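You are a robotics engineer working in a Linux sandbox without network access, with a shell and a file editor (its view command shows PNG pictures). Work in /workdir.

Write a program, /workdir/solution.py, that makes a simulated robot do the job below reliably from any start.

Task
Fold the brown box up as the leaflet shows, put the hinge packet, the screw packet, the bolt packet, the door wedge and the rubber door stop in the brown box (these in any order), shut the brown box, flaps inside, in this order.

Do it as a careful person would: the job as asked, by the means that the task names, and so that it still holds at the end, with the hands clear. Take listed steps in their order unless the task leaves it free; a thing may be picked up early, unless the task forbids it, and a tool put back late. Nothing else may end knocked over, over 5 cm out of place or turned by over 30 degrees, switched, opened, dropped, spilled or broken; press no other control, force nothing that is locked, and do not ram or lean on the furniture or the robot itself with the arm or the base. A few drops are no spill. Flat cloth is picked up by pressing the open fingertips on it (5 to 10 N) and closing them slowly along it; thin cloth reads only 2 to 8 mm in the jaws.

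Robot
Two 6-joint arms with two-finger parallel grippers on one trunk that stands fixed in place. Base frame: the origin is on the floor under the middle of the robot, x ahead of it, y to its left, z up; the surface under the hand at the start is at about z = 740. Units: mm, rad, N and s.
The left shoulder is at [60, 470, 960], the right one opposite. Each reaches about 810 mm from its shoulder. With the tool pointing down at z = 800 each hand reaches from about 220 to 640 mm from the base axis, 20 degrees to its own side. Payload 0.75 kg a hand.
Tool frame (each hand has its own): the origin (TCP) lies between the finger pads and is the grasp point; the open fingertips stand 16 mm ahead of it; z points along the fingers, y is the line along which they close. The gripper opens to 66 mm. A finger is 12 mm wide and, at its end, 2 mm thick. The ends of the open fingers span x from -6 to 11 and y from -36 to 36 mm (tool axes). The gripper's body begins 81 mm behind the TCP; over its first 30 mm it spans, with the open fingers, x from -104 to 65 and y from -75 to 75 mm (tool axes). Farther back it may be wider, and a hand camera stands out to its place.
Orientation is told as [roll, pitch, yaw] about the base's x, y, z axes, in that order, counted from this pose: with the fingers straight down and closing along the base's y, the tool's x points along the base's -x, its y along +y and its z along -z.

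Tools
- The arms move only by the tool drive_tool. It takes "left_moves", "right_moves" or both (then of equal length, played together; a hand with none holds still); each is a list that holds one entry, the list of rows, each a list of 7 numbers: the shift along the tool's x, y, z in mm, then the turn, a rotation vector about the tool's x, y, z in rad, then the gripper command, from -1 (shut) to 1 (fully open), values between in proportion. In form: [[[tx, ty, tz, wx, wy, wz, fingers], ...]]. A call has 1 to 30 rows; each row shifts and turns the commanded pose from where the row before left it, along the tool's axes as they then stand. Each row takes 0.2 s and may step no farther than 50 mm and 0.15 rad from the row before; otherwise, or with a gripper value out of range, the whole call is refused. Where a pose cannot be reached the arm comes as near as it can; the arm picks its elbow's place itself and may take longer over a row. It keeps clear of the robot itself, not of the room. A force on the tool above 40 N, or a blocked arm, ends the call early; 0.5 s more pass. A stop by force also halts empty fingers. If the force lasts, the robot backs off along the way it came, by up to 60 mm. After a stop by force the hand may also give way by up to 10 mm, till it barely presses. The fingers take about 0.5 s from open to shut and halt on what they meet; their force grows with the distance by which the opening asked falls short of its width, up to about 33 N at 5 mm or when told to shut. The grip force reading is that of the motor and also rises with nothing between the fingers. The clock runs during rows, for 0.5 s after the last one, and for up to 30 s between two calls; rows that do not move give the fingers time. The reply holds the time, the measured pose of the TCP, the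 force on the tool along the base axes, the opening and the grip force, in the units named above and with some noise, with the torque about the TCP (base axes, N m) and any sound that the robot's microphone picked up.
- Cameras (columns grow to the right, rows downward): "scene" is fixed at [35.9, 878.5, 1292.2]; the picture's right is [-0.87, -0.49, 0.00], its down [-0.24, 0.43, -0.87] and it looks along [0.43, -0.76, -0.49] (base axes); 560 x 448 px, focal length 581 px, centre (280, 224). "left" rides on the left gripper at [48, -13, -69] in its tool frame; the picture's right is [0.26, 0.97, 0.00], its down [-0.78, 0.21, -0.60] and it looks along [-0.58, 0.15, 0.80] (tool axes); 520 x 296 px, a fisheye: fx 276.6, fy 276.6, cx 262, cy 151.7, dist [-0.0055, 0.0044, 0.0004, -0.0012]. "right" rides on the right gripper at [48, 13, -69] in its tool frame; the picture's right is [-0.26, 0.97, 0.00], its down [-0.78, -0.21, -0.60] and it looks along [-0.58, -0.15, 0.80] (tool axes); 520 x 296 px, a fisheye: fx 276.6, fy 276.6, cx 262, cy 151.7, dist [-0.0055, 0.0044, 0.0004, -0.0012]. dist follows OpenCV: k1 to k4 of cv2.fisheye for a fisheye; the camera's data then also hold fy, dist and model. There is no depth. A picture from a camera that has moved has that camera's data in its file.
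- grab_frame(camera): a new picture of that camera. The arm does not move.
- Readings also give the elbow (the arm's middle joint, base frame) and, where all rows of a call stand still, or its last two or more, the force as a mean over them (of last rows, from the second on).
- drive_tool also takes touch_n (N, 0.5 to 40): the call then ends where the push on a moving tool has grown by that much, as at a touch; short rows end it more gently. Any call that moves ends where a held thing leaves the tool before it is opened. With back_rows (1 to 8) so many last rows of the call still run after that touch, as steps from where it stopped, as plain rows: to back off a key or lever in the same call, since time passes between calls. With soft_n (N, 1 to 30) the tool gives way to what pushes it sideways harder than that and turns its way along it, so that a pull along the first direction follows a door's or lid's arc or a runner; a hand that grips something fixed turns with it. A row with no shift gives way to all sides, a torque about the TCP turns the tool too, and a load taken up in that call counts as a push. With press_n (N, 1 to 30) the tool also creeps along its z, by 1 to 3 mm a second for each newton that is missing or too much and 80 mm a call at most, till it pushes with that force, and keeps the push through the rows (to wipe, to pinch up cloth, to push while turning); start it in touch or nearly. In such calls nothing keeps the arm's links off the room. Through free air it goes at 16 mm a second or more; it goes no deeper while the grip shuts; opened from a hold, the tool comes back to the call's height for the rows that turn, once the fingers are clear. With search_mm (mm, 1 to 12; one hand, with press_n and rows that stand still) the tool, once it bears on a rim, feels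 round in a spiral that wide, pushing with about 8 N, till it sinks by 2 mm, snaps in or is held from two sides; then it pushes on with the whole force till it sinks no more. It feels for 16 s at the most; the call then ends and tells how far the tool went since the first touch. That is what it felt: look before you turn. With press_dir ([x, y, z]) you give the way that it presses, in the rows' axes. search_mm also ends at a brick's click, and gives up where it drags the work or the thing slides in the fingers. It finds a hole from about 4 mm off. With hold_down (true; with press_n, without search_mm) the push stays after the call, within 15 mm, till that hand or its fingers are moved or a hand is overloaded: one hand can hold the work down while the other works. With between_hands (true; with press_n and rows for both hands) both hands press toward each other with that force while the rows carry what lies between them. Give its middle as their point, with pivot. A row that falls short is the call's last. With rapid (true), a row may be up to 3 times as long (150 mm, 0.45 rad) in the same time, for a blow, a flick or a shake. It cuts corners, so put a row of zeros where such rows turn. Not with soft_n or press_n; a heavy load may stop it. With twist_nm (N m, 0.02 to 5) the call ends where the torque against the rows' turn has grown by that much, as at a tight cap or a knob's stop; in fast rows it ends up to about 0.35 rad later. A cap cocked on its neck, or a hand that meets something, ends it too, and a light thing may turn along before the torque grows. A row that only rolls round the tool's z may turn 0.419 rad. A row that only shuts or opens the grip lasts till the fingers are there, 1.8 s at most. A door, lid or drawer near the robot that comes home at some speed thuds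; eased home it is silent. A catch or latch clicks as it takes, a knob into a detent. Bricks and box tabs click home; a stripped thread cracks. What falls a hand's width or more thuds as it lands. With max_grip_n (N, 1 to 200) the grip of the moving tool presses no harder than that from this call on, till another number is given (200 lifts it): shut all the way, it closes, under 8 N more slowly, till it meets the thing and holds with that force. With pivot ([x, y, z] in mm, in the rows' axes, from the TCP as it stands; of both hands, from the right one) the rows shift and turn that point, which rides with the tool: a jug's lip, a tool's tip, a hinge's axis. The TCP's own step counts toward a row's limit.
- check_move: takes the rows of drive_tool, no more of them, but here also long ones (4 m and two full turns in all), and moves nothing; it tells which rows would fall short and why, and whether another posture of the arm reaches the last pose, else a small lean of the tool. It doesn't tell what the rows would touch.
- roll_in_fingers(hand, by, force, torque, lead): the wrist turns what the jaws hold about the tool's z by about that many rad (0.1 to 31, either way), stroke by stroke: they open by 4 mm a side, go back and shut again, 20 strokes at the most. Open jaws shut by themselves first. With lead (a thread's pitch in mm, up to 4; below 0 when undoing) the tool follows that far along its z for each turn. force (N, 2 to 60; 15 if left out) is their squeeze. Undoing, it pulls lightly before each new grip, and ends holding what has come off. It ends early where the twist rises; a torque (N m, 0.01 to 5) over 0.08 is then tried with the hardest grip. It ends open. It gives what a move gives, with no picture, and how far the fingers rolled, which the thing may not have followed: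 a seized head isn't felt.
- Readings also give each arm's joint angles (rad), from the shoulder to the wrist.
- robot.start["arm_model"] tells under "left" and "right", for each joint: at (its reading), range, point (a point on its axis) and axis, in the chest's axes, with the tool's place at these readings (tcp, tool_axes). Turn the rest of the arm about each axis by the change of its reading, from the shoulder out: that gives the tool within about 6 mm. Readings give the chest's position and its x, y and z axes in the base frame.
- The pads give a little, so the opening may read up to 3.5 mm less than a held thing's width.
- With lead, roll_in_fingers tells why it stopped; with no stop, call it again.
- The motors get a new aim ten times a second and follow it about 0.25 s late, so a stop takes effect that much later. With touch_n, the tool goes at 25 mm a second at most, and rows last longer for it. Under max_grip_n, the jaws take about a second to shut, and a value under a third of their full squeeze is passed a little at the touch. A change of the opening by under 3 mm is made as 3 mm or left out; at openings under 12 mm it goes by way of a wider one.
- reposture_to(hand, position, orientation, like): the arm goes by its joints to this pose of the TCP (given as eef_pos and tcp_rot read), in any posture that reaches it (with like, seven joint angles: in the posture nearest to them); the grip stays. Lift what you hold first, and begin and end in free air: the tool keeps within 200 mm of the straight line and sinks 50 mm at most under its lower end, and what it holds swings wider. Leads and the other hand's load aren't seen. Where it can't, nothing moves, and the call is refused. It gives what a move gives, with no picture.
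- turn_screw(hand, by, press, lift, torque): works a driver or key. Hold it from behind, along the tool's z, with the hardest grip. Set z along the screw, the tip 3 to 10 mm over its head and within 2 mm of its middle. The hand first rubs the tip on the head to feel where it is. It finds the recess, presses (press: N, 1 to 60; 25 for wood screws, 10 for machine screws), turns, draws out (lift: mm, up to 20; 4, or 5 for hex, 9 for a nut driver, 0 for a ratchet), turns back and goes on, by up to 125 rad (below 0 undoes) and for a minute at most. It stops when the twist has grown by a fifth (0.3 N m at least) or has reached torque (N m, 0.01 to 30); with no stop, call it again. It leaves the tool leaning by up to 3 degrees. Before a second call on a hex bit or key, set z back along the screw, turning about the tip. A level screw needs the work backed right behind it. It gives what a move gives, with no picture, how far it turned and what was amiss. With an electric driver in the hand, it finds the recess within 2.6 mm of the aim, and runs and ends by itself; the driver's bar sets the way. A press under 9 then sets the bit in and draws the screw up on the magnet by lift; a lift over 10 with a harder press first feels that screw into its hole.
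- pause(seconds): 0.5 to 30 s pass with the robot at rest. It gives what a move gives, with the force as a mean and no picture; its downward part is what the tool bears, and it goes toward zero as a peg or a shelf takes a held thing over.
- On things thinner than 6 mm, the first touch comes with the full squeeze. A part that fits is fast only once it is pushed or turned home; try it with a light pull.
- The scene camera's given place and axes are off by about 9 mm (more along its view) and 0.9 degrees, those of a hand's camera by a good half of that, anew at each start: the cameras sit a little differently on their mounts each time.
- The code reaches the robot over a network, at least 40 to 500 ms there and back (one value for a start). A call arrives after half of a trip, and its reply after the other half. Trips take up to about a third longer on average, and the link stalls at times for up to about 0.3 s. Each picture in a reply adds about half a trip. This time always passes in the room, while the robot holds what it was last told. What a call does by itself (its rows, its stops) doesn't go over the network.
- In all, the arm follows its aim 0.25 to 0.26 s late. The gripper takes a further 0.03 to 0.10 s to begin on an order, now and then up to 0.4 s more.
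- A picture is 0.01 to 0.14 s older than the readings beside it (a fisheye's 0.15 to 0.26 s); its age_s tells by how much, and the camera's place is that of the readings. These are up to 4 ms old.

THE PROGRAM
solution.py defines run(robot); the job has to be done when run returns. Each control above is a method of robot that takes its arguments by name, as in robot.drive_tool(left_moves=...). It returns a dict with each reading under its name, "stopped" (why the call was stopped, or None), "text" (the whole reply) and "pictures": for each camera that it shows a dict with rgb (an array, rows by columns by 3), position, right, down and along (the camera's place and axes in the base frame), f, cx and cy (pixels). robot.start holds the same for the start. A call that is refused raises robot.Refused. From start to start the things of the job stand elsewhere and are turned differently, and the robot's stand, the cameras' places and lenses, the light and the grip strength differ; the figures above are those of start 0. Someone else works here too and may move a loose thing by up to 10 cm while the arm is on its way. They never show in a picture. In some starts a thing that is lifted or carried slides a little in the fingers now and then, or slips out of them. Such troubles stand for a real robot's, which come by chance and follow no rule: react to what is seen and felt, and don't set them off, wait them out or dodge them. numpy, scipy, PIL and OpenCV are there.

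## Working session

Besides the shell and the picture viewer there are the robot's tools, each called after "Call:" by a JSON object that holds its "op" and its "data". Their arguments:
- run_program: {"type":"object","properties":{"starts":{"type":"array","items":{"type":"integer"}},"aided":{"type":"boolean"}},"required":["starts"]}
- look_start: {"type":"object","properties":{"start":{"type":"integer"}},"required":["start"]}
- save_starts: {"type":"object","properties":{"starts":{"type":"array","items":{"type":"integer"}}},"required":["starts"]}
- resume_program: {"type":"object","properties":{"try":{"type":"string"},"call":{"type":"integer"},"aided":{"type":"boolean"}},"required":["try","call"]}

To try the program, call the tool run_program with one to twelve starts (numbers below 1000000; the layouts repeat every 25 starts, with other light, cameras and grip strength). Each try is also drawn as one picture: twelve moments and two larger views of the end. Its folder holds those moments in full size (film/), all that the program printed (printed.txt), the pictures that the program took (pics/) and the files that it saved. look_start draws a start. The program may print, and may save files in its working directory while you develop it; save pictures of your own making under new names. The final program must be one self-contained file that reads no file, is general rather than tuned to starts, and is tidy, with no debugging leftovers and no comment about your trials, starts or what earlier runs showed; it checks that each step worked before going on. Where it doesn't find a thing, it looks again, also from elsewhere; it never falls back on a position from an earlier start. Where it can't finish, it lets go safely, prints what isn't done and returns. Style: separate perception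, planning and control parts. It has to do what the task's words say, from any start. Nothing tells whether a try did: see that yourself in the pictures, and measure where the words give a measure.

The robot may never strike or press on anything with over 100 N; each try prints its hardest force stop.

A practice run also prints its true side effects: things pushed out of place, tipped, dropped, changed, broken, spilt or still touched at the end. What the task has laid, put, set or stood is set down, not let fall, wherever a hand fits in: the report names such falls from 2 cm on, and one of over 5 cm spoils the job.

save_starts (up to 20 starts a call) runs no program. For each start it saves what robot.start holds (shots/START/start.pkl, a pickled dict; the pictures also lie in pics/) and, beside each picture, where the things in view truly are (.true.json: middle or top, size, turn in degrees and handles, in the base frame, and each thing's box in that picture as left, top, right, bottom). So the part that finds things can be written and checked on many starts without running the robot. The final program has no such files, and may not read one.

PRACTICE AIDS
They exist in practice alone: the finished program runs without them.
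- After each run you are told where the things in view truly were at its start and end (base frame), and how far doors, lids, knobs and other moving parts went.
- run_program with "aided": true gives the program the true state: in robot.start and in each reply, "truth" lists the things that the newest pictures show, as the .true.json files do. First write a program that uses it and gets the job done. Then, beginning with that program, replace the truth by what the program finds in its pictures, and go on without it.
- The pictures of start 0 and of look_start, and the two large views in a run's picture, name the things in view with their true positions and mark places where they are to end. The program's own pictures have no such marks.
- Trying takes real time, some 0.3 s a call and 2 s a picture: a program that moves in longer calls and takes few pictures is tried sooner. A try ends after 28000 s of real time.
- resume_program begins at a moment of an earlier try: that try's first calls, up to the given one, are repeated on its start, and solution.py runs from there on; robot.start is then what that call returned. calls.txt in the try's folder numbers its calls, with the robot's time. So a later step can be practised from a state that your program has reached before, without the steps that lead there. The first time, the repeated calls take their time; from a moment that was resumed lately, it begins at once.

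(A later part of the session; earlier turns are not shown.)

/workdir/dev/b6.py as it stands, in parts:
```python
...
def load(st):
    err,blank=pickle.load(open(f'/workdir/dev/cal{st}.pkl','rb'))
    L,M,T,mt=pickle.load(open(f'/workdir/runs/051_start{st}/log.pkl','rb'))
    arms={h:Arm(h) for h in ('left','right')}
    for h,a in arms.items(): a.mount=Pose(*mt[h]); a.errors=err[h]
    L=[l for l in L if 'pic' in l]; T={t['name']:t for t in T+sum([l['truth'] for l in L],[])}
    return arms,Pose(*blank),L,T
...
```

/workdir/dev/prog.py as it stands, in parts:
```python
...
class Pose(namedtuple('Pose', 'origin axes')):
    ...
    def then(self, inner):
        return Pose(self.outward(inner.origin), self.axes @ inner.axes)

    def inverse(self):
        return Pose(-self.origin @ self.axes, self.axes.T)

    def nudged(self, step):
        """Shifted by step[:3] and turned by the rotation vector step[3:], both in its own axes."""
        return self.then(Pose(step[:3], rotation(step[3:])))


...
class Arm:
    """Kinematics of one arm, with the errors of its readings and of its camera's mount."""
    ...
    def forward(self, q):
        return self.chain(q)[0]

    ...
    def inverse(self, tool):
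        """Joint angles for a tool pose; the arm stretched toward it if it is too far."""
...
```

```bash
cd /workdir; cat src/d_vision.py
```

```text
# ======================================================================================
# Perception
# ======================================================================================

def stated_camera(picture):
    u, _, v = np.linalg.svd(np.column_stack([picture[axis] for axis in ('right', 'down', 'along')]))
    return Pose(vec(*picture['position']), u @ v)


def sample(image, pixels):
    return map_coordinates(image, [pixels[..., 1], pixels[..., 0]], order=1, mode='nearest')


def ramp(value, low, high):
    return np.clip((value - low) / (high - low), 0, 1)


class View:
    """One picture of a hand camera and where it was taken from."""

    def __init__(self, picture, arm, opening=OPEN):
        self.arm, self.lens = arm, picture
        self.joints = arm.inverse(stated_camera(picture).then(arm.mount.inverse()))
        self.camera = arm.true_camera(self.joints)
        self.clear = self._beside_fingers(picture['rgb'].shape[:2], opening)
        rgb = picture['rgb'].astype(np.float32)
        red, blue = rgb[..., 0], rgb[..., 2]
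        red += ramp(red, 244, 252) * np.maximum(0, np.minimum(1.4 * blue - red, 1.2 * (red - blue)))     # overexposed card
        self.rgb = cv2.GaussianBlur(rgb, (0, 0), 0.7)
        self.grey = self.rgb.mean(2)
        warmth = self.rgb[..., 0] - self.rgb[..., 2]
        level = np.median(self.grey[warmth >= np.percentile(warmth, 92)])
        self.brightness = self.grey / level
        self.warmth = warmth / level
        self.chroma = warmth / (self.grey + 0.35 * level)
        self.light = np.log(self.brightness + 0.05)

    def tool_pixels(self, points):
        return self.project(self.arm.mount.nudged(self.arm.errors[10:]).inward(points))

    def _beside_fingers(self, shape, opening):
        """1 where the picture is not hidden by the hand's own fingers, else 0."""
        back = np.linspace(0, 78, 7)[:, None]
        outline = np.vstack([(vec(8.2, 0, 16) + back * vec(0.255, 0.3, -1))[::-1],
                             vec(-2, 0, 16) + back * vec(-0.18, 0, -1), vec(0, 30, -75)]) + Y * opening / 2
        hidden = np.zeros(shape, np.uint8)
        for sign in (1, -1):
            cv2.fillPoly(hidden, [np.int32(self.tool_pixels(outline * [1, sign, 1]))], 1)
        return np.pad(1.0 - cv2.dilate(hidden, np.ones((13, 13)))[4:-4, 4:-4], 4)

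    def project(self, points):
        """Pixels of points given in the camera's frame."""
        radius = np.hypot(points[..., 0], points[..., 1]) + 1e-9
        angle = np.arctan2(radius, points[..., 2])
        bent = angle * np.polyval([*self.lens['dist'][::-1], 1], angle ** 2)
        return points[..., :2] * (self.lens['f'] * bent / radius)[..., None] + (self.lens['cx'], self.lens['cy'])

    def pixels(self, points):
        return self.project(self.camera.inward(points))

    def on_plane(self, pixels, height):
        """Where the rays of these pixels meet a level plane."""
        flat = (np.asarray(pixels, float) - (self.lens['cx'], self.lens['cy'])) / self.lens['f']
        bent = np.linalg.norm(flat, axis=-1, keepdims=True) + 1e-9
        angle = bent / np.polyval([*self.lens['dist'][::-1], 1], bent ** 2)
        rays = np.concatenate([flat / bent * np.sin(angle), np.cos(angle)], -1) @ self.camera.axes.T
        return self.camera.origin + rays * (height - self.camera.origin[2]) / np.minimum(rays[..., 2:], -1e-3)


class Edges:
    """The edges of the box that a view should show: outlines, edges between two faces, and creases."""

    OUTLINE, BETWEEN, CREASE = range(3)

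    def __init__(self, view, box, panels=NAMES, in_picture=True):
        self.view, shape = view, Shape(box.angles)
        eye = box.pose.inward(view.camera.origin)
        chosen = np.flatnonzero(np.isin(EDGE_PANEL, [NAMES.index(name) for name in panels]))
        if in_picture:
            chosen = chosen[sample(view.clear, view.pixels(box.pose.outward(shape.edge_points(chosen)))) > 0.5]
        points, own = shape.edge_points(chosen), EDGE_PANEL[chosen]
        depth = np.linalg.norm(points - eye, axis=1)
        across = np.cross(shape.edge_tangents(chosen), points - eye)
        across *= (depth / view.lens['f'] / (np.linalg.norm(across, axis=1) + 1e-9))[:, None]
        far_a, near_a, near_b, far_b = (shape.trace(eye, points + across * px) for px in (-3, -0.4, 0.4, 3))
        seen = (np.minimum(near_a[1], near_b[1]) > depth - 3) & ((near_a[0] == own) | (near_b[0] == own))
        card = np.array([hit[0] >= 0 for hit in (far_a, near_a, near_b, far_b)])
        outline = (card[0] == card[1]) & (card[2] == card[3]) & (card[1] != card[2])

        def unlike(a, b):
            with np.errstate(invalid='ignore'):
                return (np.sum(a[2] * b[2], 1) < 0.9) | ((a[0] != b[0]) & (np.abs(a[1] - b[1]) > 8))

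        between = card.all(0) & unlike(near_a, near_b) & unlike(far_a, far_b)
        crease = card.all(0) & EDGE_CREASE[chosen] & ~unlike(far_a, far_b) & (far_a[2][:, 2] > 0.95) \
            & (EDGE_POINT[chosen, 2] > 0)
        keep = seen & (outline | between | crease)
        self.chosen = chosen[keep]
        self.kind = np.select([outline, between], [self.OUTLINE, self.BETWEEN], self.CREASE)[keep]
        self.points = points[keep]
        self.across = (across * np.where(card[1], 1, -1)[:, None])[keep]        # one pixel long, off the card
        self.scale = view.lens['f'] / depth[keep]                               # pixels per mm

    def in_picture(self, box):
        """Pixels of the edge points and the unit normals there."""
        points = Shape(box.angles).edge_points(self.chosen)
        at, beside, ahead = (self.view.pixels(box.pose.outward(points + shift)) for shift in
                             (0, self.across, Shape(box.angles).edge_tangents(self.chosen)))
        normals = (ahead - at)[:, ::-1] * (1, -1)
        normals *= (np.sign(np.sum(normals * (beside - at), 1)) / (np.linalg.norm(normals, axis=1) + 1e-9))[:, None]
        return at, normals

    def strength(self, at, normals, offsets):
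        """How much each place along each normal looks like its kind of edge; 1 is a clear edge."""
        view, result = self.view, np.zeros((len(at), len(offsets)))
        for kind in np.unique(self.kind):
            mine = self.kind == kind

            def read(image, shift):
                return sample(image, at[mine, None] + normals[mine, None] * (offsets + shift)[..., None])

            if kind == self.OUTLINE:
                value = (read(view.warmth, -1) - read(view.warmth, 1)) / 0.12 \
                    * ramp(read(view.chroma, -2) - read(view.chroma, 2), 0.04, 0.12) * ramp(read(view.brightness, 3), 0.2, 0.3)
            elif kind == self.BETWEEN:
                value = np.abs(read(view.light, -1) - read(view.light, 1)) / 0.12 \
                    * ramp(np.minimum(read(view.chroma, -2.5), read(view.chroma, 2.5)), 0.12, 0.2)
            else:
                mm = self.scale[mine, None]
                value = (np.minimum(read(view.light, -4 * mm), read(view.light, 4 * mm))
                         - (read(view.light, -mm) + read(view.light, mm)) / 2) / 0.04
            result[mine] = value * (read(view.clear, 0) > 0.5)
        return result

    def match(self, box, window):
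        """The best edge near each point: its pixel, the normal and a weight."""
        at, normals = self.in_picture(box)
        offsets = np.linspace(-window, window, 2 * int(min(window * 4, 24)) + 1)
        strength = self.strength(at, normals, offsets)
        best = (np.maximum(strength, 0) * (1 - 0.3 * (offsets / window) ** 2)).argmax(1)
        weight = ramp(strength[np.arange(len(at)), best], 0.3, 0.9) * (np.abs(offsets[best]) < window)
        weight *= vec(1, 0.5, 0.4 * (window < 5))[self.kind]
        return at + normals * offsets[best, None], normals, weight

    def unhidden(self, box):
        """Which points have nothing dark, such as the other hand, before or behind them."""
        at, normals = self.in_picture(box)
        return np.minimum(*(sample(self.view.brightness, at + normals * px) for px in (-3, 3))) > 0.27

    def support(self, box, window=1.5):
        """For each point, how clearly the picture has an edge there (0 to 1)."""
        at, normals = self.in_picture(box)
        return ramp(self.strength(at, normals, np.linspace(-window, window, 5)).max(1), 0.3, 0.9)


Fit = namedtuple('Fit', 'box covariance support count')


def refine(view, box, hinges=(), spread=(20, 20, 2, 0.005, 0.005, 0.1), windows=(8, 5, 3, 2), panels=NAMES):
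    """Fit the box's pose and some hinge angles to the edges near the given guess.

    `spread` is how far the pose may be off (shifts and turns in the box's own axes), `hinges` how far their angles.
    """
    hinges = dict(hinges)
    spread = np.r_[spread, list(hinges.values())]
    x = np.zeros(len(spread))

    def moved(x):
        return Box(box.pose.nudged(x[:6]), {**box.angles, **{h: box.angles.get(h, 0) + d for h, d in zip(hinges, x[6:])}})

    information = np.diag(spread ** -2.0)
    for window in windows:
        edges = Edges(view, moved(x), panels)
        if len(edges.chosen) < 12:
            return Fit(box, np.diag(spread ** 2), 0.0, 0)
        found, normals, weight = edges.match(moved(x), window)

        def misses(x):
            trial = moved(x)
            return np.sum((view.pixels(trial.pose.outward(Shape(trial.angles).edge_points(edges.chosen))) - found) * normals, 1)

        miss = misses(x)
        steps = np.r_[[0.05] * 3, [2e-4] * 3, [0.05] * len(hinges)]
        slope = np.column_stack([(misses(x + step) - miss) / step.sum() for step in np.diag(steps)])
        change = np.zeros(len(x))
        for tolerance in np.geomspace(window, max(0.5, window / 6), 6):
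            trust = weight / (1 + ((miss + slope @ change) / tolerance) ** 2) / max(1.0, window / 3) ** 2
            information = slope.T @ (slope * trust[:, None]) + np.diag(spread ** -2.0)
            change = -np.linalg.solve(information, slope.T @ (trust * miss) + x / spread ** 2)
        x += change
    support = edges.support(moved(x))[(edges.kind == Edges.OUTLINE) & edges.unhidden(moved(x))]
    return Fit(moved(x), np.linalg.inv(information), support.sum() / max(1, len(support)), support.sum())


def search(view, box, shift, yaws, step, panels=NAMES, best=1):
    """Guesses from sliding and turning the box over the table till its outline lies on the card's."""
    edges = Edges(view, box, panels, in_picture=shift < 30)
    outline = np.flatnonzero(edges.kind == Edges.OUTLINE)
    outline = outline[::max(1, len(outline) // 110)]
    margin = (edges.across * edges.scale[:, None])[outline] * step * 0.7
    probes = np.stack([edges.points[outline] - margin, edges.points[outline] + margin])
    grid = np.arange(-(shift // step), shift // step + 1) * step
    shifts = np.array([(x, y, 0) for x in grid for y in grid])
    guesses = []
    for yaw in yaws:
        axes = turn(UP, yaw) @ box.pose.axes
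        pixels = view.pixels((probes @ axes.T + box.pose.origin)[None] + shifts[:, None, None])
        column, row = np.moveaxis(np.clip(pixels.round().astype(int), 0, np.array(view.grey.shape[::-1]) - 1), -1, 0)
        chroma, clear = view.chroma[row, column], view.clear[row, column].min(1)
        scores = np.sum((ramp(chroma[:, 0] - chroma[:, 1], 0.03, 0.12) - 0.35) * clear, 1)
        guesses.append((scores.max(), Box(Pose(box.pose.origin + shifts[scores.argmax()], axes), box.angles)))
    return [guess for _, guess in sorted(guesses, key=lambda pair: -pair[0])[:best]]


def find_flat_blank(view):
    """The flat blank anywhere before the robot, seen from an arm that is not calibrated yet."""
    middle = vec(0, 70, 0)
    fits = []
    for heading in range(0, 360, 20):
        axes = turn(UP, heading)
        start = Box(Pose(vec(410, 0, TABLE) - axes @ middle, axes), {})
        for guess in search(view, start, 220, (-7, 0, 7), 14):
            fits.append(refine(view, guess, spread=(30, 30, 15, 0.06, 0.06, 0.2), windows=(24, 16, 10)))
    fits = sorted(fits, key=lambda fit: -fit.count)[:4]
    fits = [refine(view, fit.box, spread=(30, 30, 15, 0.06, 0.06, 0.2), windows=(10, 6, 4, 2)) for fit in fits]
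    return max(fits, key=lambda fit: fit.count * fit.support)



def scan_hinge(view, box, hinge, low, high):
    """The box with that angle of a hinge for which the picture shows most of its panel's edges."""
    def score(angle):
        trial = Box(box.pose, {**box.angles, hinge: angle})
        edges = Edges(view, trial, family([hinge]))
        if not len(edges.chosen):
            return 0
        worth = vec(1, 0.6, 0)[edges.kind] * edges.unhidden(trial)
        return np.sum((edges.support(trial) - 0.45) * worth) - ((angle - box.angles.get(hinge, 0)) / 25) ** 2

    return Box(box.pose, {**box.angles, hinge: max(np.arange(low, high + 1, 2.5), key=score)})


def locate_box(view, box, doubts, shift):
    """The box near where it is expected; `doubts` gives the range of each hinge whose angle is not known."""
    box = Box(Pose.on_table(*box.pose.origin[:2], box.pose.yaw), box.angles)
    steady = [name for name in NAMES if name not in family(doubts)]
    step = 2 + shift / 12
    yaws = np.arange(-(shift // step // 2), shift // step // 2 + 1) * step * 0.6
    fits = [refine(view, guess, windows=(2 * step + 2, 6, 4, 2), panels=steady)
            for guess in search(view, box, shift, yaws, step, steady, best=2)]
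    box = max(fits, key=lambda fit: fit.count * fit.support).box
    for hinge, (low, high) in doubts.items():
        box = scan_hinge(view, box, hinge, low, high)
    hinges = {name: 5.0 if name in doubts else 1.5 for name in NAMES if name in doubts or box.angles.get(name)}
    return refine(view, box, hinges, windows=(4, 3, 2))


LOOSE = (30, 30, 15, 0.06, 0.06, 0.2)


def track_flat_blank(view, pose, shift):
    """The flat blank near where it is expected, with all six degrees of freedom left to the picture."""
    guesses = search(view, Box(pose, {}), shift, np.linspace(-shift / 6, shift / 6, 5), shift / 7, best=2)
    fits = [refine(view, guess, spread=LOOSE, windows=(shift / 3 + 4, 10, 6, 4, 2, 2)) for guess in guesses]
    return max(fits, key=lambda fit: fit.count * fit.support)


class Calibration:
    """Finds the arms' misreadings from many views of the blank while it lies still."""

    SPREAD = np.r_[[0.035] * 6, 0.003, 0.005, 0.015, 0.015, [4.0] * 3, [0.008] * 3]
    PLAY = np.diag(np.r_[[0.7] * 3, [0.002] * 3] ** 2)

    def __init__(self, arms):
        self.arms, self.sightings, self.fingertips, self.blank = arms, [], [], None

    def add(self, view, fit):
        seen = view.camera.inverse().then(fit.box.pose)
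        whitening = np.linalg.inv(np.linalg.cholesky(fit.covariance * 4 + self.PLAY))
        self.sightings.append((view, seen, whitening))
        self.blank = self.blank or Pose.on_table(*fit.box.pose.origin[:2], fit.box.pose.yaw)
        self.solve()

    def add_fingertips(self, arm):
        """The fingertips' corners, as they stand out dark against what the views have had behind them."""
        views = [view for view, _, _ in self.sightings if view.arm is arm]
        background = np.percentile([view.brightness for view in views], 80, axis=0)
        for y, way in ((-34.0, (1, -1)), (32.6, (-0.3, -1))):
            corner = vec(8.2, y * arm.side, 16)
            left, top = views[0].tool_pixels(corner).astype(int) - 24
            window = background[top:top + 49, left:left + 49]
            dark = np.argwhere(window < np.percentile(window, [2, 75]).mean())[:, ::-1]
            found = dark[np.argmax(dark @ (way[0] * arm.side, way[1]))]
            if found.min() > 0 and found.max() < 48:
                self.fingertips.append((views[0], corner, found + (left, top)))
        self.solve()

    def misses(self):
        rows = []
        for view, seen, whitening in self.sightings:
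            off = view.arm.true_camera(view.joints).then(seen).inverse().then(self.blank)
            rows.append(whitening @ np.r_[off.origin, cv2.Rodrigues(off.axes)[0].ravel()])
        return np.array(rows)

    def solve(self):
        def residuals(x):
            self.blank = Pose.on_table(*x[:3])
            for arm, errors in zip(self.arms, x[3:].reshape(-1, 16)):
                arm.errors = errors * self.SPREAD
            tips = [(view.tool_pixels(corner) - pixel) / 1.2 for view, corner, pixel in self.fingertips]
            return np.concatenate([self.misses().ravel(), x[3:], *tips])

        start = np.concatenate([self.blank.origin[:2], [self.blank.yaw], *(arm.errors / self.SPREAD for arm in self.arms)])
        residuals(least_squares(residuals, start, loss='soft_l1', f_scale=2, max_nfev=8).x)


def likeness(view, name):
    """A picture that is high where the colour is that of a fitting, and the levels at which to cut it."""
    red, green, blue = np.moveaxis(np.log(view.rgb + 12), -1, 0)
    yellow = np.minimum(red, green) - blue - 2 * np.maximum(red - green, 0)
    return {'hinge packet': (blue - red, (0.05, 0.2, 0.35)),
            'bolt packet': (green - np.maximum(red, blue), (0.06, 0.11, 0.17)),
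            'screw packet': (yellow, (0.2, 0.35, 0.5)),
            'door wedge': ((red - blue) * (yellow < 0.3), np.arange(0.34, 0.95, 0.06)),
            'rubber door stop': (-view.light * (view.chroma < 0.2), np.arange(0.5, 1.5, 0.15))}[name]


def fit_outline(view, outline, corners, floor):
    """The pose on a level floor in which a convex thing has this outline, and the misfit in pixels."""
    ways = np.array([(cos(a), sin(a)) for a in range(0, 360, 10)])
    wanted = (outline @ ways.T).max(0)
    origin = view.on_plane((outline.min(0) + outline.max(0)) / 2, floor + corners[:, 2].max() / 2)
    origin[2], yaw = floor, 0.0
    for span, step in ((180, 10), (180, 6), (5, 0.5)):
        yaws = yaw + np.arange(-span, span, step)
        turned = np.array([corners @ turn(UP, each).T for each in yaws])
        reach, along_x, along_y = ((view.pixels(turned + origin + shift) @ ways.T).max(1) for shift in (0, X, Y))
        slope = np.stack([along_x - reach, along_y - reach, np.ones_like(reach)], -1)
        steps = np.linalg.solve(slope.mT @ slope + np.diag([1e-6, 1e-6, 12]), slope.mT @ (wanted - reach)[..., None])
        misfit = np.sqrt(np.mean((wanted - reach - (slope @ steps)[..., 0]) ** 2, 1))
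        best = misfit.argmin()
        origin, yaw = origin + np.r_[np.clip(steps[best, :2, 0], -40, 40), 0], yaws[best]
    return Pose(origin, turn(UP, yaw)), misfit[best]


def find_fitting(view, name, floor=TABLE):
    """The named fitting if the view shows all of it, else None."""
    image, levels = likeness(view, name)
    full_area = np.prod(np.ptp(STANCES[name][0].corners, axis=0)[:2])
    found = []
    for level in levels:
        mask = cv2.morphologyEx((image > level).astype(np.uint8), cv2.MORPH_CLOSE, np.ones((3, 3)))
        for contour in cv2.findContours(mask, cv2.RETR_LIST, cv2.CHAIN_APPROX_NONE)[0]:
            if len(contour) < 40 or cv2.contourArea(contour, True) > 0:
                continue
            hull = cv2.convexHull(contour)
            outline, area = hull[:, 0].astype(float), cv2.contourArea(hull)
            spot = view.on_plane(outline.mean(0), floor + 10)
            scale = view.lens['f'] / np.linalg.norm(spot - view.camera.origin)
            if scale < 0.5 or not 0.3 < area / scale ** 2 / full_area < 2.2 or sample(view.clear, outline).min() < 0.5 \
                    or cv2.contourArea(contour) < 0.8 * area * (name not in PACKETS) or not on_the_table(spot):
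                continue
            if name == 'door wedge' and is_printed(view, outline):
                continue
            for rarity, stance in enumerate(STANCES[name]):
                pose, misfit = fit_outline(view, outline, stance.corners, floor)
                found.append((misfit / (0.7 + 0.6 * scale) * (1.6 if rarity else 1), Fitting(name, stance, pose)))
    misfit, fitting = min(found, key=lambda pair: pair[0], default=(np.inf, None))
    DEBUG.append(misfit)
    return fitting if misfit < 1.2 else None


def is_printed(view, outline):
    """Whether a brown shape has white paper around it, like the drawings on the leaflet."""
    middle = outline.mean(0)
    around = sample(view.rgb[..., 2], middle + 2 * (outline - middle))
    return np.percentile(around, 65) > 0.95 * np.percentile(sample(view.rgb[..., 0], middle + 0.5 * (outline - middle)), 80)


def on_the_table(point):
    return 150 < point[0] < 800 and abs(point[1]) < 750
DEBUG=[]
```

```bash
cd /workdir; grep -n press_n dev/p2.py dev/h1.py; sed -n 1,140p dev/prim.py | cut -c1-220; ls runs | tail -12; ls runs/055_start7
```

```text
dev/p2.py:12:    a.rows=[[0]*6+[w/33-1]]*10; a.run(press_n=F,hold_down=True,press_dir=list(map(float,a.cmd[1].T@-UP)))
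dev/h1.py:36:            h.queue=[(h.command,OPEN)]*30; rig.run(press_n=8)
UP=np.array([0,0,1.])
def jaw(L,d,th,al):
    t,a=rad(th),rad(al)
    if th<=90+al: return L*np.cos(t-a)+1.4*np.sin(t-a)+d*np.cos(a)-1.4*np.sin(a)
    return (1.4+d*np.sin(t)+1.4*np.cos(t))/np.sin(t-a)
def plan(L,th0,peak,amax=38,slide=42,first=24):
    d=min(L+6,61-L*np.cos(rad(th0))-1.4*np.sin(rad(th0))); stick=[]; go=[]
    top=first if th0<7 else amax
    for al in np.arange(0,top+.1,top/8):
        th=al+np.degrees(np.arcsin(min(1,(L*np.sin(rad(th0))+d*np.sin(rad(al)))/L))); stick.append((al,th,jaw(L,d,th,al)))
        if th-al>=slide: break
    else: return d,stick,go
    end=peak if d>L*.72 else min(peak,132)
    for t in np.linspace(th,end,int((end-th)/8)+2)[1:]:
        al=max(al,min(38,t-65)) if t<140 else np.interp(t,[140,155,178],[38,32,7]); go.append((al,t,jaw(L,d,t,al)))
    return d,stick,go
def tilt_for(a,p,ax,lim=585):
    d=a.d
    for t in sorted(range(-40,41,4),key=abs):
        if all(reach(a.h,d.c+d.B@q,d.B@frame(-UP+np.tan(rad(t))*ax,np.cross(UP,ax)))<lim for q in p): return t
    raise ValueError('reach')
def crease(d,a,cp,out,L,th0,peak,F=17,z0=2.0,dbg=False,first=24,F2=None):
    out=np.array(out,float); cp=np.array(cp,float); ax=np.cross(out,UP)
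    dd,stick,go=plan(L,th0,peak,first=first); I=cp-out*dd+UP*z0
    tilt=tilt_for(a,[I+out*33+UP*16,I+out*33+UP*86,I-out*80+UP*0][:2],ax)
    R=a.best(cp,frame(-UP+np.tan(rad(tilt))*ax,out)); sg=np.sign(R[:,1]@out); sx=np.sign(R[:,0]@-UP) if abs(tilt)>1 else 0
    T=lambda al:rot(ax,al)@R
    O=lambda w:[5*sx,-(w/2+1)*sg,16]
    I=I-out; sn=(a.h,) if dbg else ()
    print('crease',cp,'th0',th0,'d',round(dd,1),'tilt',tilt,'stick',np.array(stick[-1]),'go',np.array(go[-1:]))
    a.go(I+UP*70,T(-2),66,O(66)).to(I+UP*20).run(fix=.6).to(I,f=[0,0,-2],step=5).to(f=[0,0,-F]).run()
    S=12 if th0<7 else 9
    a.to(w=stick[0][2]-10,jump=True,off=O(stick[0][2]),n=1).run(max_grip_n=S)
    for al,th,w in stick[1:]: a.to(R=T(al),off=O(w),w=w-8,rstep=.06)
    if a.rows: a.run(*sn)
    for al,th,w in go: a.to(R=T(al),off=O(w),w=max(0,w-2),rstep=.06,n=2,f=[0,0,-np.interp(th,[130,145],[F,F2 or F])])
    if go: a.to(n=2).run(*sn,max_grip_n=25 if F2 else 18)
    al,th,w=(go or stick)[-1]
    if go:
        a.to(f=[0,0,-6])
        for al,th,w in go[::-1]:
            if th<135: break
            a.to(R=T(al),off=O(w),w=w,rstep=.08)
        a.to(R=T(4),off=O(w),w=w,rstep=.08).to(off=O(66),w=66,f=[0,0,-3],n=5)
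    else: a.to(f=[0,0,-6]).to(R=T(max(al-14,0)),off=O(66),w=66,f=[0,0,-2],n=3)
    a.to(I+UP*5,f=[0,0,0]).to(I+UP*60,T(5)).run(a.h)
def fold(d,a,name,cp,out,L,peak,dbg=False,F2=None,tol=4):
    for k in range(6):
        th=d.ang(name) if 'brown box '+name in d.T else 0
        if th>0.63*(peak-17.5)-tol: break
        crease(d,a,cp,out,L,th,peak,dbg=dbg,F2=F2); d.relocate()
def park(a):
    s=-SGN[a.h]; d=a.d; a.point([0,0,16]).to(d.B.T@(np.array([330,s*330,900])-d.c),d.B.T@a.R if False else a.best(d.B.T@(np.array([330,s*330,900])-d.c),d.B.T@frame([0,0,-1],[1,0,0])),f=[0,0,0])
051_start5
051_start7
052_start12
053_start12
054_start12
054_start16
054_start5
054_start7
055_start12
055_start16
055_start5
055_start7
calls.txt
film
film.png
log.pkl
pics
printed.txt
solution.py
```

View /workdir/start0/pics/000_scene.png

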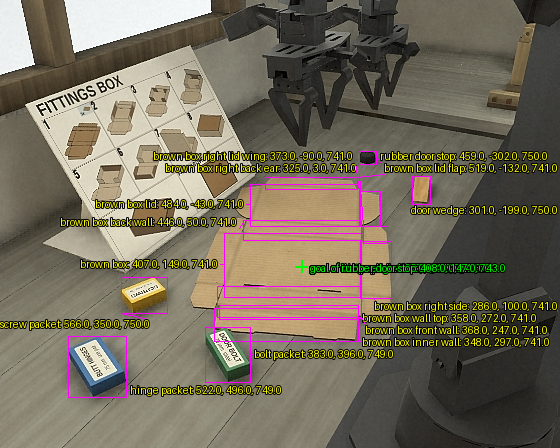

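```bash
cd /workdir; sed -n '1,6p;150,156p' runs/055_start7/calls.txt | cut -c1-400; cat dev/h1.py | sed -n 15,60p | cut -c1-200; ls runs | head -60 | tr '\n' ' '
```

```text
1 2.4 s drive_tool
2 5.5 s drive_tool
3 5.8 s grab_frame
4 20.2 s drive_tool
5 20.4 s grab_frame
6 23.7 s drive_tool
150 350.1 s grab_frame
151 353.0 s drive_tool
152 355.4 s drive_tool
153 356.8 s drive_tool
154 359.2 s drive_tool
155 362.6 s drive_tool
156 364.4 s drive_tool
        M.append(dict(h=h.name,goal=q,cmd=h.arm.inverse(h.command),q=h.joints,lead=h.lead.copy(),W=np.r_[h.reading('contact_force'),h.reading('moment')],g=h.arm.gravity(q),mean=rig.reply.get(h.name+'_
    def snap(h):
        r=robot.grab_frame(camera=h.name); rig.reply=r if 'left_eef_pos' in r else rig.reply
        L.append(dict(h=h.name,q=h.joints,pic=r['pictures'][h.name],truth=r['truth'],keys=list(r)))
    park=lambda h:h.travel(vec(340,400*h.arm.side,990),tool_axes(-UP,Y),OPEN)
    for h in rig.hands: park(h)
    rig.run()
    rng=np.random.default_rng(int(b['centre'][0]))
    for h in rig.hands:
        s=h.arm.side; views=[(vec(400,40*s,TABLE),400,tool_axes(-UP,Y))]
        while len(views)<17:
            ax=turn(X,rng.uniform(-35,35))@turn(Y,rng.uniform(-35,35))@turn(UP,s*rng.choice([0,90,-90,-45,45,-170,-135]))@tool_axes(-UP,Y)
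            tg=box.outward([rng.uniform(-70,70),rng.uniform(-110,240),0]); d=rng.uniform(210,340)
            if ok(h,look_pose(h.arm,tg,d,ax),ax): views.append((tg,d,ax))
        views[1:]=sorted(views[1:],key=lambda v:h.arm.inverse(Pose(look_pose(h.arm,*v),v[2]))[5])
        try:
            for tg,d,ax in views:
                h.travel(look_pose(h.arm,tg,d,ax),ax).to(rows=1); go(h); snap(h)
            p=min((box.outward([x,y,0]) for x in (0,) for y in (-40,200)),key=lambda p:np.linalg.norm(p-h.arm.shoulder)); ax=tool_axes(-UP,Y)
            h.travel(p+UP*100,ax); go(h); h.to(p+UP*60); go(h); snap(h)
            h.to(p+UP*35); go(h)
            h.queue=[(h.command,OPEN)]*30; rig.run(press_n=8)
            L.append(dict(h=h.name,q=h.joints,touch=True,text=rig.reply['text'])); h.resync(); h.to(p+UP*100); go(h)
        except Blocked as e: print(e)
        park(h).run()
    pickle.dump((L,M,robot.start['truth'],{h.name:tuple(h.arm.mount) for h in rig.hands}),open('log.pkl','wb'))
    print('\n'*2000)
003_start0 004_start0 004_start12 004_start5 005_start12 006_start12 007_start12 008_start12 009_start12 010_start12 011_start12 012_start12 013_start12 014_start12 015_start12 016_start12 017_start12 018_start12 019_start12 020_start12 021_start12 022_start12 023_start12 024_start0 024_start12 025_start12 026_start12 027_start12 028_start12 029_start12 030_start12 031_start12 032_start12 033_start12 034_start12 035_start12 036_start12 037_start12 038_start12 039_start12 040_start12 041_start12 042_start12 043_start12 044_start12 045_start12 046_start12 047_start12 048_start12 049_start12 050_start12 051_start12 051_start16 051_start21 051_start5 051_start7 052_start12 053_start12 054_start12 054_start16 
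```

```bash
cd /workdir/dev; cat > b10.py <<'E'
import pickle,glob,numpy as np
np.set_printoptions(precision=1,suppress=True,linewidth=200)
for r in sorted(glob.glob('../runs/051*')):
    L,M,*_=pickle.load(open(r+'/log.pkl','rb'))
    for h in ('left','right'):
        m=[x for x in M if x['h']==h]; lag=np.array([x['cmd']-x['q'] for x in m])*1000; g=np.array([x['g'] for x in m]); goal=np.array([x['goal'] for x in m]); 
        s=np.sign(np.array([x['lead'] for x in m])); s2=np.sign(np.diff(goal,axis=0,prepend=goal[:1])); ok=np.abs(np.diff(goal,axis=0,prepend=goal[:1]))>0.03
        out=[]
        for j in range(6):
            k=ok[:,j]; A=np.c_[s2[k,j],g[k,j] if j in(1,2,3,4) else np.ones(k.sum())]; c=np.linalg.lstsq(A,lag[k,j],rcond=None)[0]
            out.append('%5.1f %5.1f (%.1f)'%(*c,np.std(lag[k,j]-A@c)))
        print(r[-7:],h[0],' | '.join(out))
print(g.mean(0),g.std(0))
E
python3 b10.py
```

```text
start12 l   2.5   1.3 (3.4) |  11.9  -0.9 (6.1) |   7.8   0.5 (6.6) |   1.3   1.7 (4.8) |   3.5  -8.7 (4.7) |   4.5   0.7 (6.3)
start12 r   3.3  -0.6 (3.7) |  12.7  -0.5 (4.6) |  11.4  -1.8 (8.8) |   5.0  28.9 (4.0) |   3.2   4.6 (6.9) |   6.8   0.1 (6.3)
start16 l   4.0   0.6 (1.4) |  10.6  -1.6 (4.4) |   5.4   2.5 (9.9) |   2.2  -3.2 (5.0) |   2.5 -24.8 (8.0) |   5.4   0.4 (6.0)
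start16 r   3.2  -0.4 (2.6) |  12.9  -0.3 (7.2) |   9.0  -1.0 (6.1) |   3.7  25.9 (3.6) |   1.5 -26.8 (4.4) |   6.3   2.2 (5.6)
start21 l   3.8   0.4 (3.5) |  12.2  -1.3 (5.3) |   8.9   1.1 (6.8) |   2.1   8.8 (3.6) |   2.7  11.7 (5.1) |   6.1  -0.5 (3.6)
start21 r   3.3   1.8 (3.3) |  10.3  -0.6 (5.6) |   6.9   0.0 (5.5) |   5.3  33.1 (4.2) |   2.4  17.6 (3.7) |   4.1   6.4 (5.9)
_start5 l   2.4  -0.7 (2.2) |  13.0  -1.0 (5.8) |   5.1   0.4 (5.2) |   3.3  12.8 (4.5) |   0.7 -18.1 (4.5) |   6.2   0.2 (2.5)
_start5 r   3.2  -1.0 (2.3) |  10.9  -1.1 (4.2) |   6.1   0.9 (10.9) |   4.3  18.0 (5.2) |   3.4 -18.9 (8.1) |   5.6  -0.2 (4.0)
_start7 l   2.3  -1.1 (2.0) |  12.1  -1.0 (4.0) |   6.8   0.4 (6.5) |  -0.1 -12.2 (4.6) |   1.3  -6.2 (4.5) |   5.2  -4.8 (4.0)
_start7 r   1.4  -2.2 (2.7) |  12.3  -0.7 (4.7) |  10.1  -0.1 (5.0) |   1.5  -0.3 (4.1) |   3.1  -4.3 (4.5) |   9.2  -1.7 (3.6)
[ 0.   8.2  3.5 -0.1 -0.   0. ] [0.  1.4 0.3 0.2 0.1 0. ]
```

```bash
cd /workdir/dev; cat > b10.py <<'E'
from dbg import *
np.set_printoptions(precision=1,suppress=True,linewidth=200)
for r in sorted(glob.glob('../runs/051*')):
    L,M,*_=pickle.load(open(r+'/log.pkl','rb'))
    for h in ('left','right'):
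        A=Arm(h); m=[x for x in M if x['h']==h][:19]; g=np.array([x['g'] for x in m]); goal=np.array([x['goal'] for x in m]); q=np.array([x['q'] for x in m])
        s=np.sign(np.array([x['lead'] for x in m])); ok=np.abs(np.diff(goal,axis=0,prepend=goal[:1]))>0.05
        C=[A.forward(x['cmd']) for x in m]; P0=A.forward(q[0])
        def res(x):
            T=P0.nudged(x[:6]*[1,1,1,.001,.001,.001]).then(P0.inverse())
            lag=np.array([A.inverse(T.then(c)) for c in C])-q
            return np.r_[((lag*1000-s*(x[6:12]+np.r_[0,x[18],0,0,0,0]*(g[:,1:2]-8))-x[12:18]*g)*ok).ravel(),x[12:18]/[1,10,10,20,20,1],x[:6]/30]
        f=least_squares(res,np.zeros(19),loss='soft_l1'); R=f.fun[:-12].reshape(-1,6)
        print(r[-7:],h[0],'fr',f.x[6:12],'%.1f'%f.x[18],'dr',f.x[13:17],'rms',np.sqrt((R**2).sum(0)/ok.sum(0)))
print(R)
E
python3 b10.py
```

```text
start12 l fr [ 2.8 13.5  8.8  3.1  3.8  4.9] 0.5 dr [ -1.7  -2.5 -10.2   2.5] rms [3.4 4.4 6.3 3.3 4.  5.6]
start12 r fr [ 4.7 13.1 10.1  4.2  2.2  3.7] 1.3 dr [-2.5 -0.9 -0.2  0.9] rms [3.7 4.1 6.7 3.  3.5 5. ]
start16 l fr [ 3.1 11.3  8.5  4.2  4.5  4.5] 2.3 dr [ -1.4  -5.9  -9.7 -21.9] rms [1.6 3.1 6.6 3.8 3.4 6.7]
start16 r fr [ 4.5 12.1  8.4  3.1 -0.5  5. ] 2.2 dr [ -1.5  -1.2   3.9 -37.4] rms [2.8 3.8 5.7 1.7 3.2 4.2]
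start21 l fr [ 3.9 13.   9.1  3.4  0.7  7.4] 1.6 dr [ -2.4  -2.6  -0.3 -22.3] rms [3.8 3.3 5.3 2.7 4.6 4.1]
start21 r fr [ 3.7 10.3  6.8  4.   2.5  4.3] 1.1 dr [-2.1 -2.2 -0.5  7.1] rms [3.1 2.8 4.4 2.4 3.7 3.3]
_start5 l fr [ 2.3 11.9  6.4  4.8  0.9  7.2] 1.0 dr [ -1.9  -2.6  -3.5 -17.1] rms [2.2 1.6 3.1 3.8 3.5 3.2]
_start5 r fr [ 2.8 11.3  5.6  3.6  1.8  4.5] 1.5 dr [ -2.2  -2.   -8.5 -10.1] rms [2.2 3.9 6.5 3.7 3.7 3.8]
_start7 l fr [ 2.3 12.2  4.7  0.7 -0.5  6. ] 0.6 dr [ -2.1   0.6  -8.6 -16. ] rms [1.9 2.  4.4 2.7 2.7 3.2]
_start7 r fr [ 1.5 12.7  9.6  2.4  4.5  7. ] 1.8 dr [ -1.5  -2.4 -12.2 -11.1] rms [2.7 2.4 4.1 2.3 3.4 3.7]
[[ -0.    0.   -0.    0.    0.   -0. ]
 [ -0.   -1.3   4.4  -0.5  -1.6  -5.2]
 [ -1.5  -0.3   4.    0.6  -0.4   0.1]
 [  0.4   0.7  -1.3  -0.4  -0.3  -0.3]
 [ -2.3   2.7 -10.6   2.6   0.6  -0. ]
 [ -0.2   1.4  -2.6   4.1   5.1  -0. ]
 [ -0.3   1.4  -7.3   1.1   4.4  -0.9]
 [ -0.1  -0.9   0.   -1.3   3.   -0.2]
 [  1.   -0.2  -6.3  -1.6   2.8  -4.1]
 [  4.7   0.2   0.8  -1.3  -1.3   4.6]
 [ -1.2  -0.9   1.1  -1.3  -6.6   0.4]
 [ -6.8  -2.    0.9   4.1   0.   -8.1]
 [  3.3  -7.5   1.4  -2.4   3.1  -0. ]
 [ -1.9  -3.4   0.4   1.2  -0.   -0. ]
 [  4.   -0.    2.7   1.1  -1.5  -2.1]
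 [  1.8  -0.   -2.1  -2.4   0.   -0.5]
 [  3.3   1.8  -1.2  -5.    2.9   5.2]
 [ -2.    1.   -0.    1.6   0.   -4. ]
 [  0.    0.9  -0.   -0.    5.2   0. ]]
```

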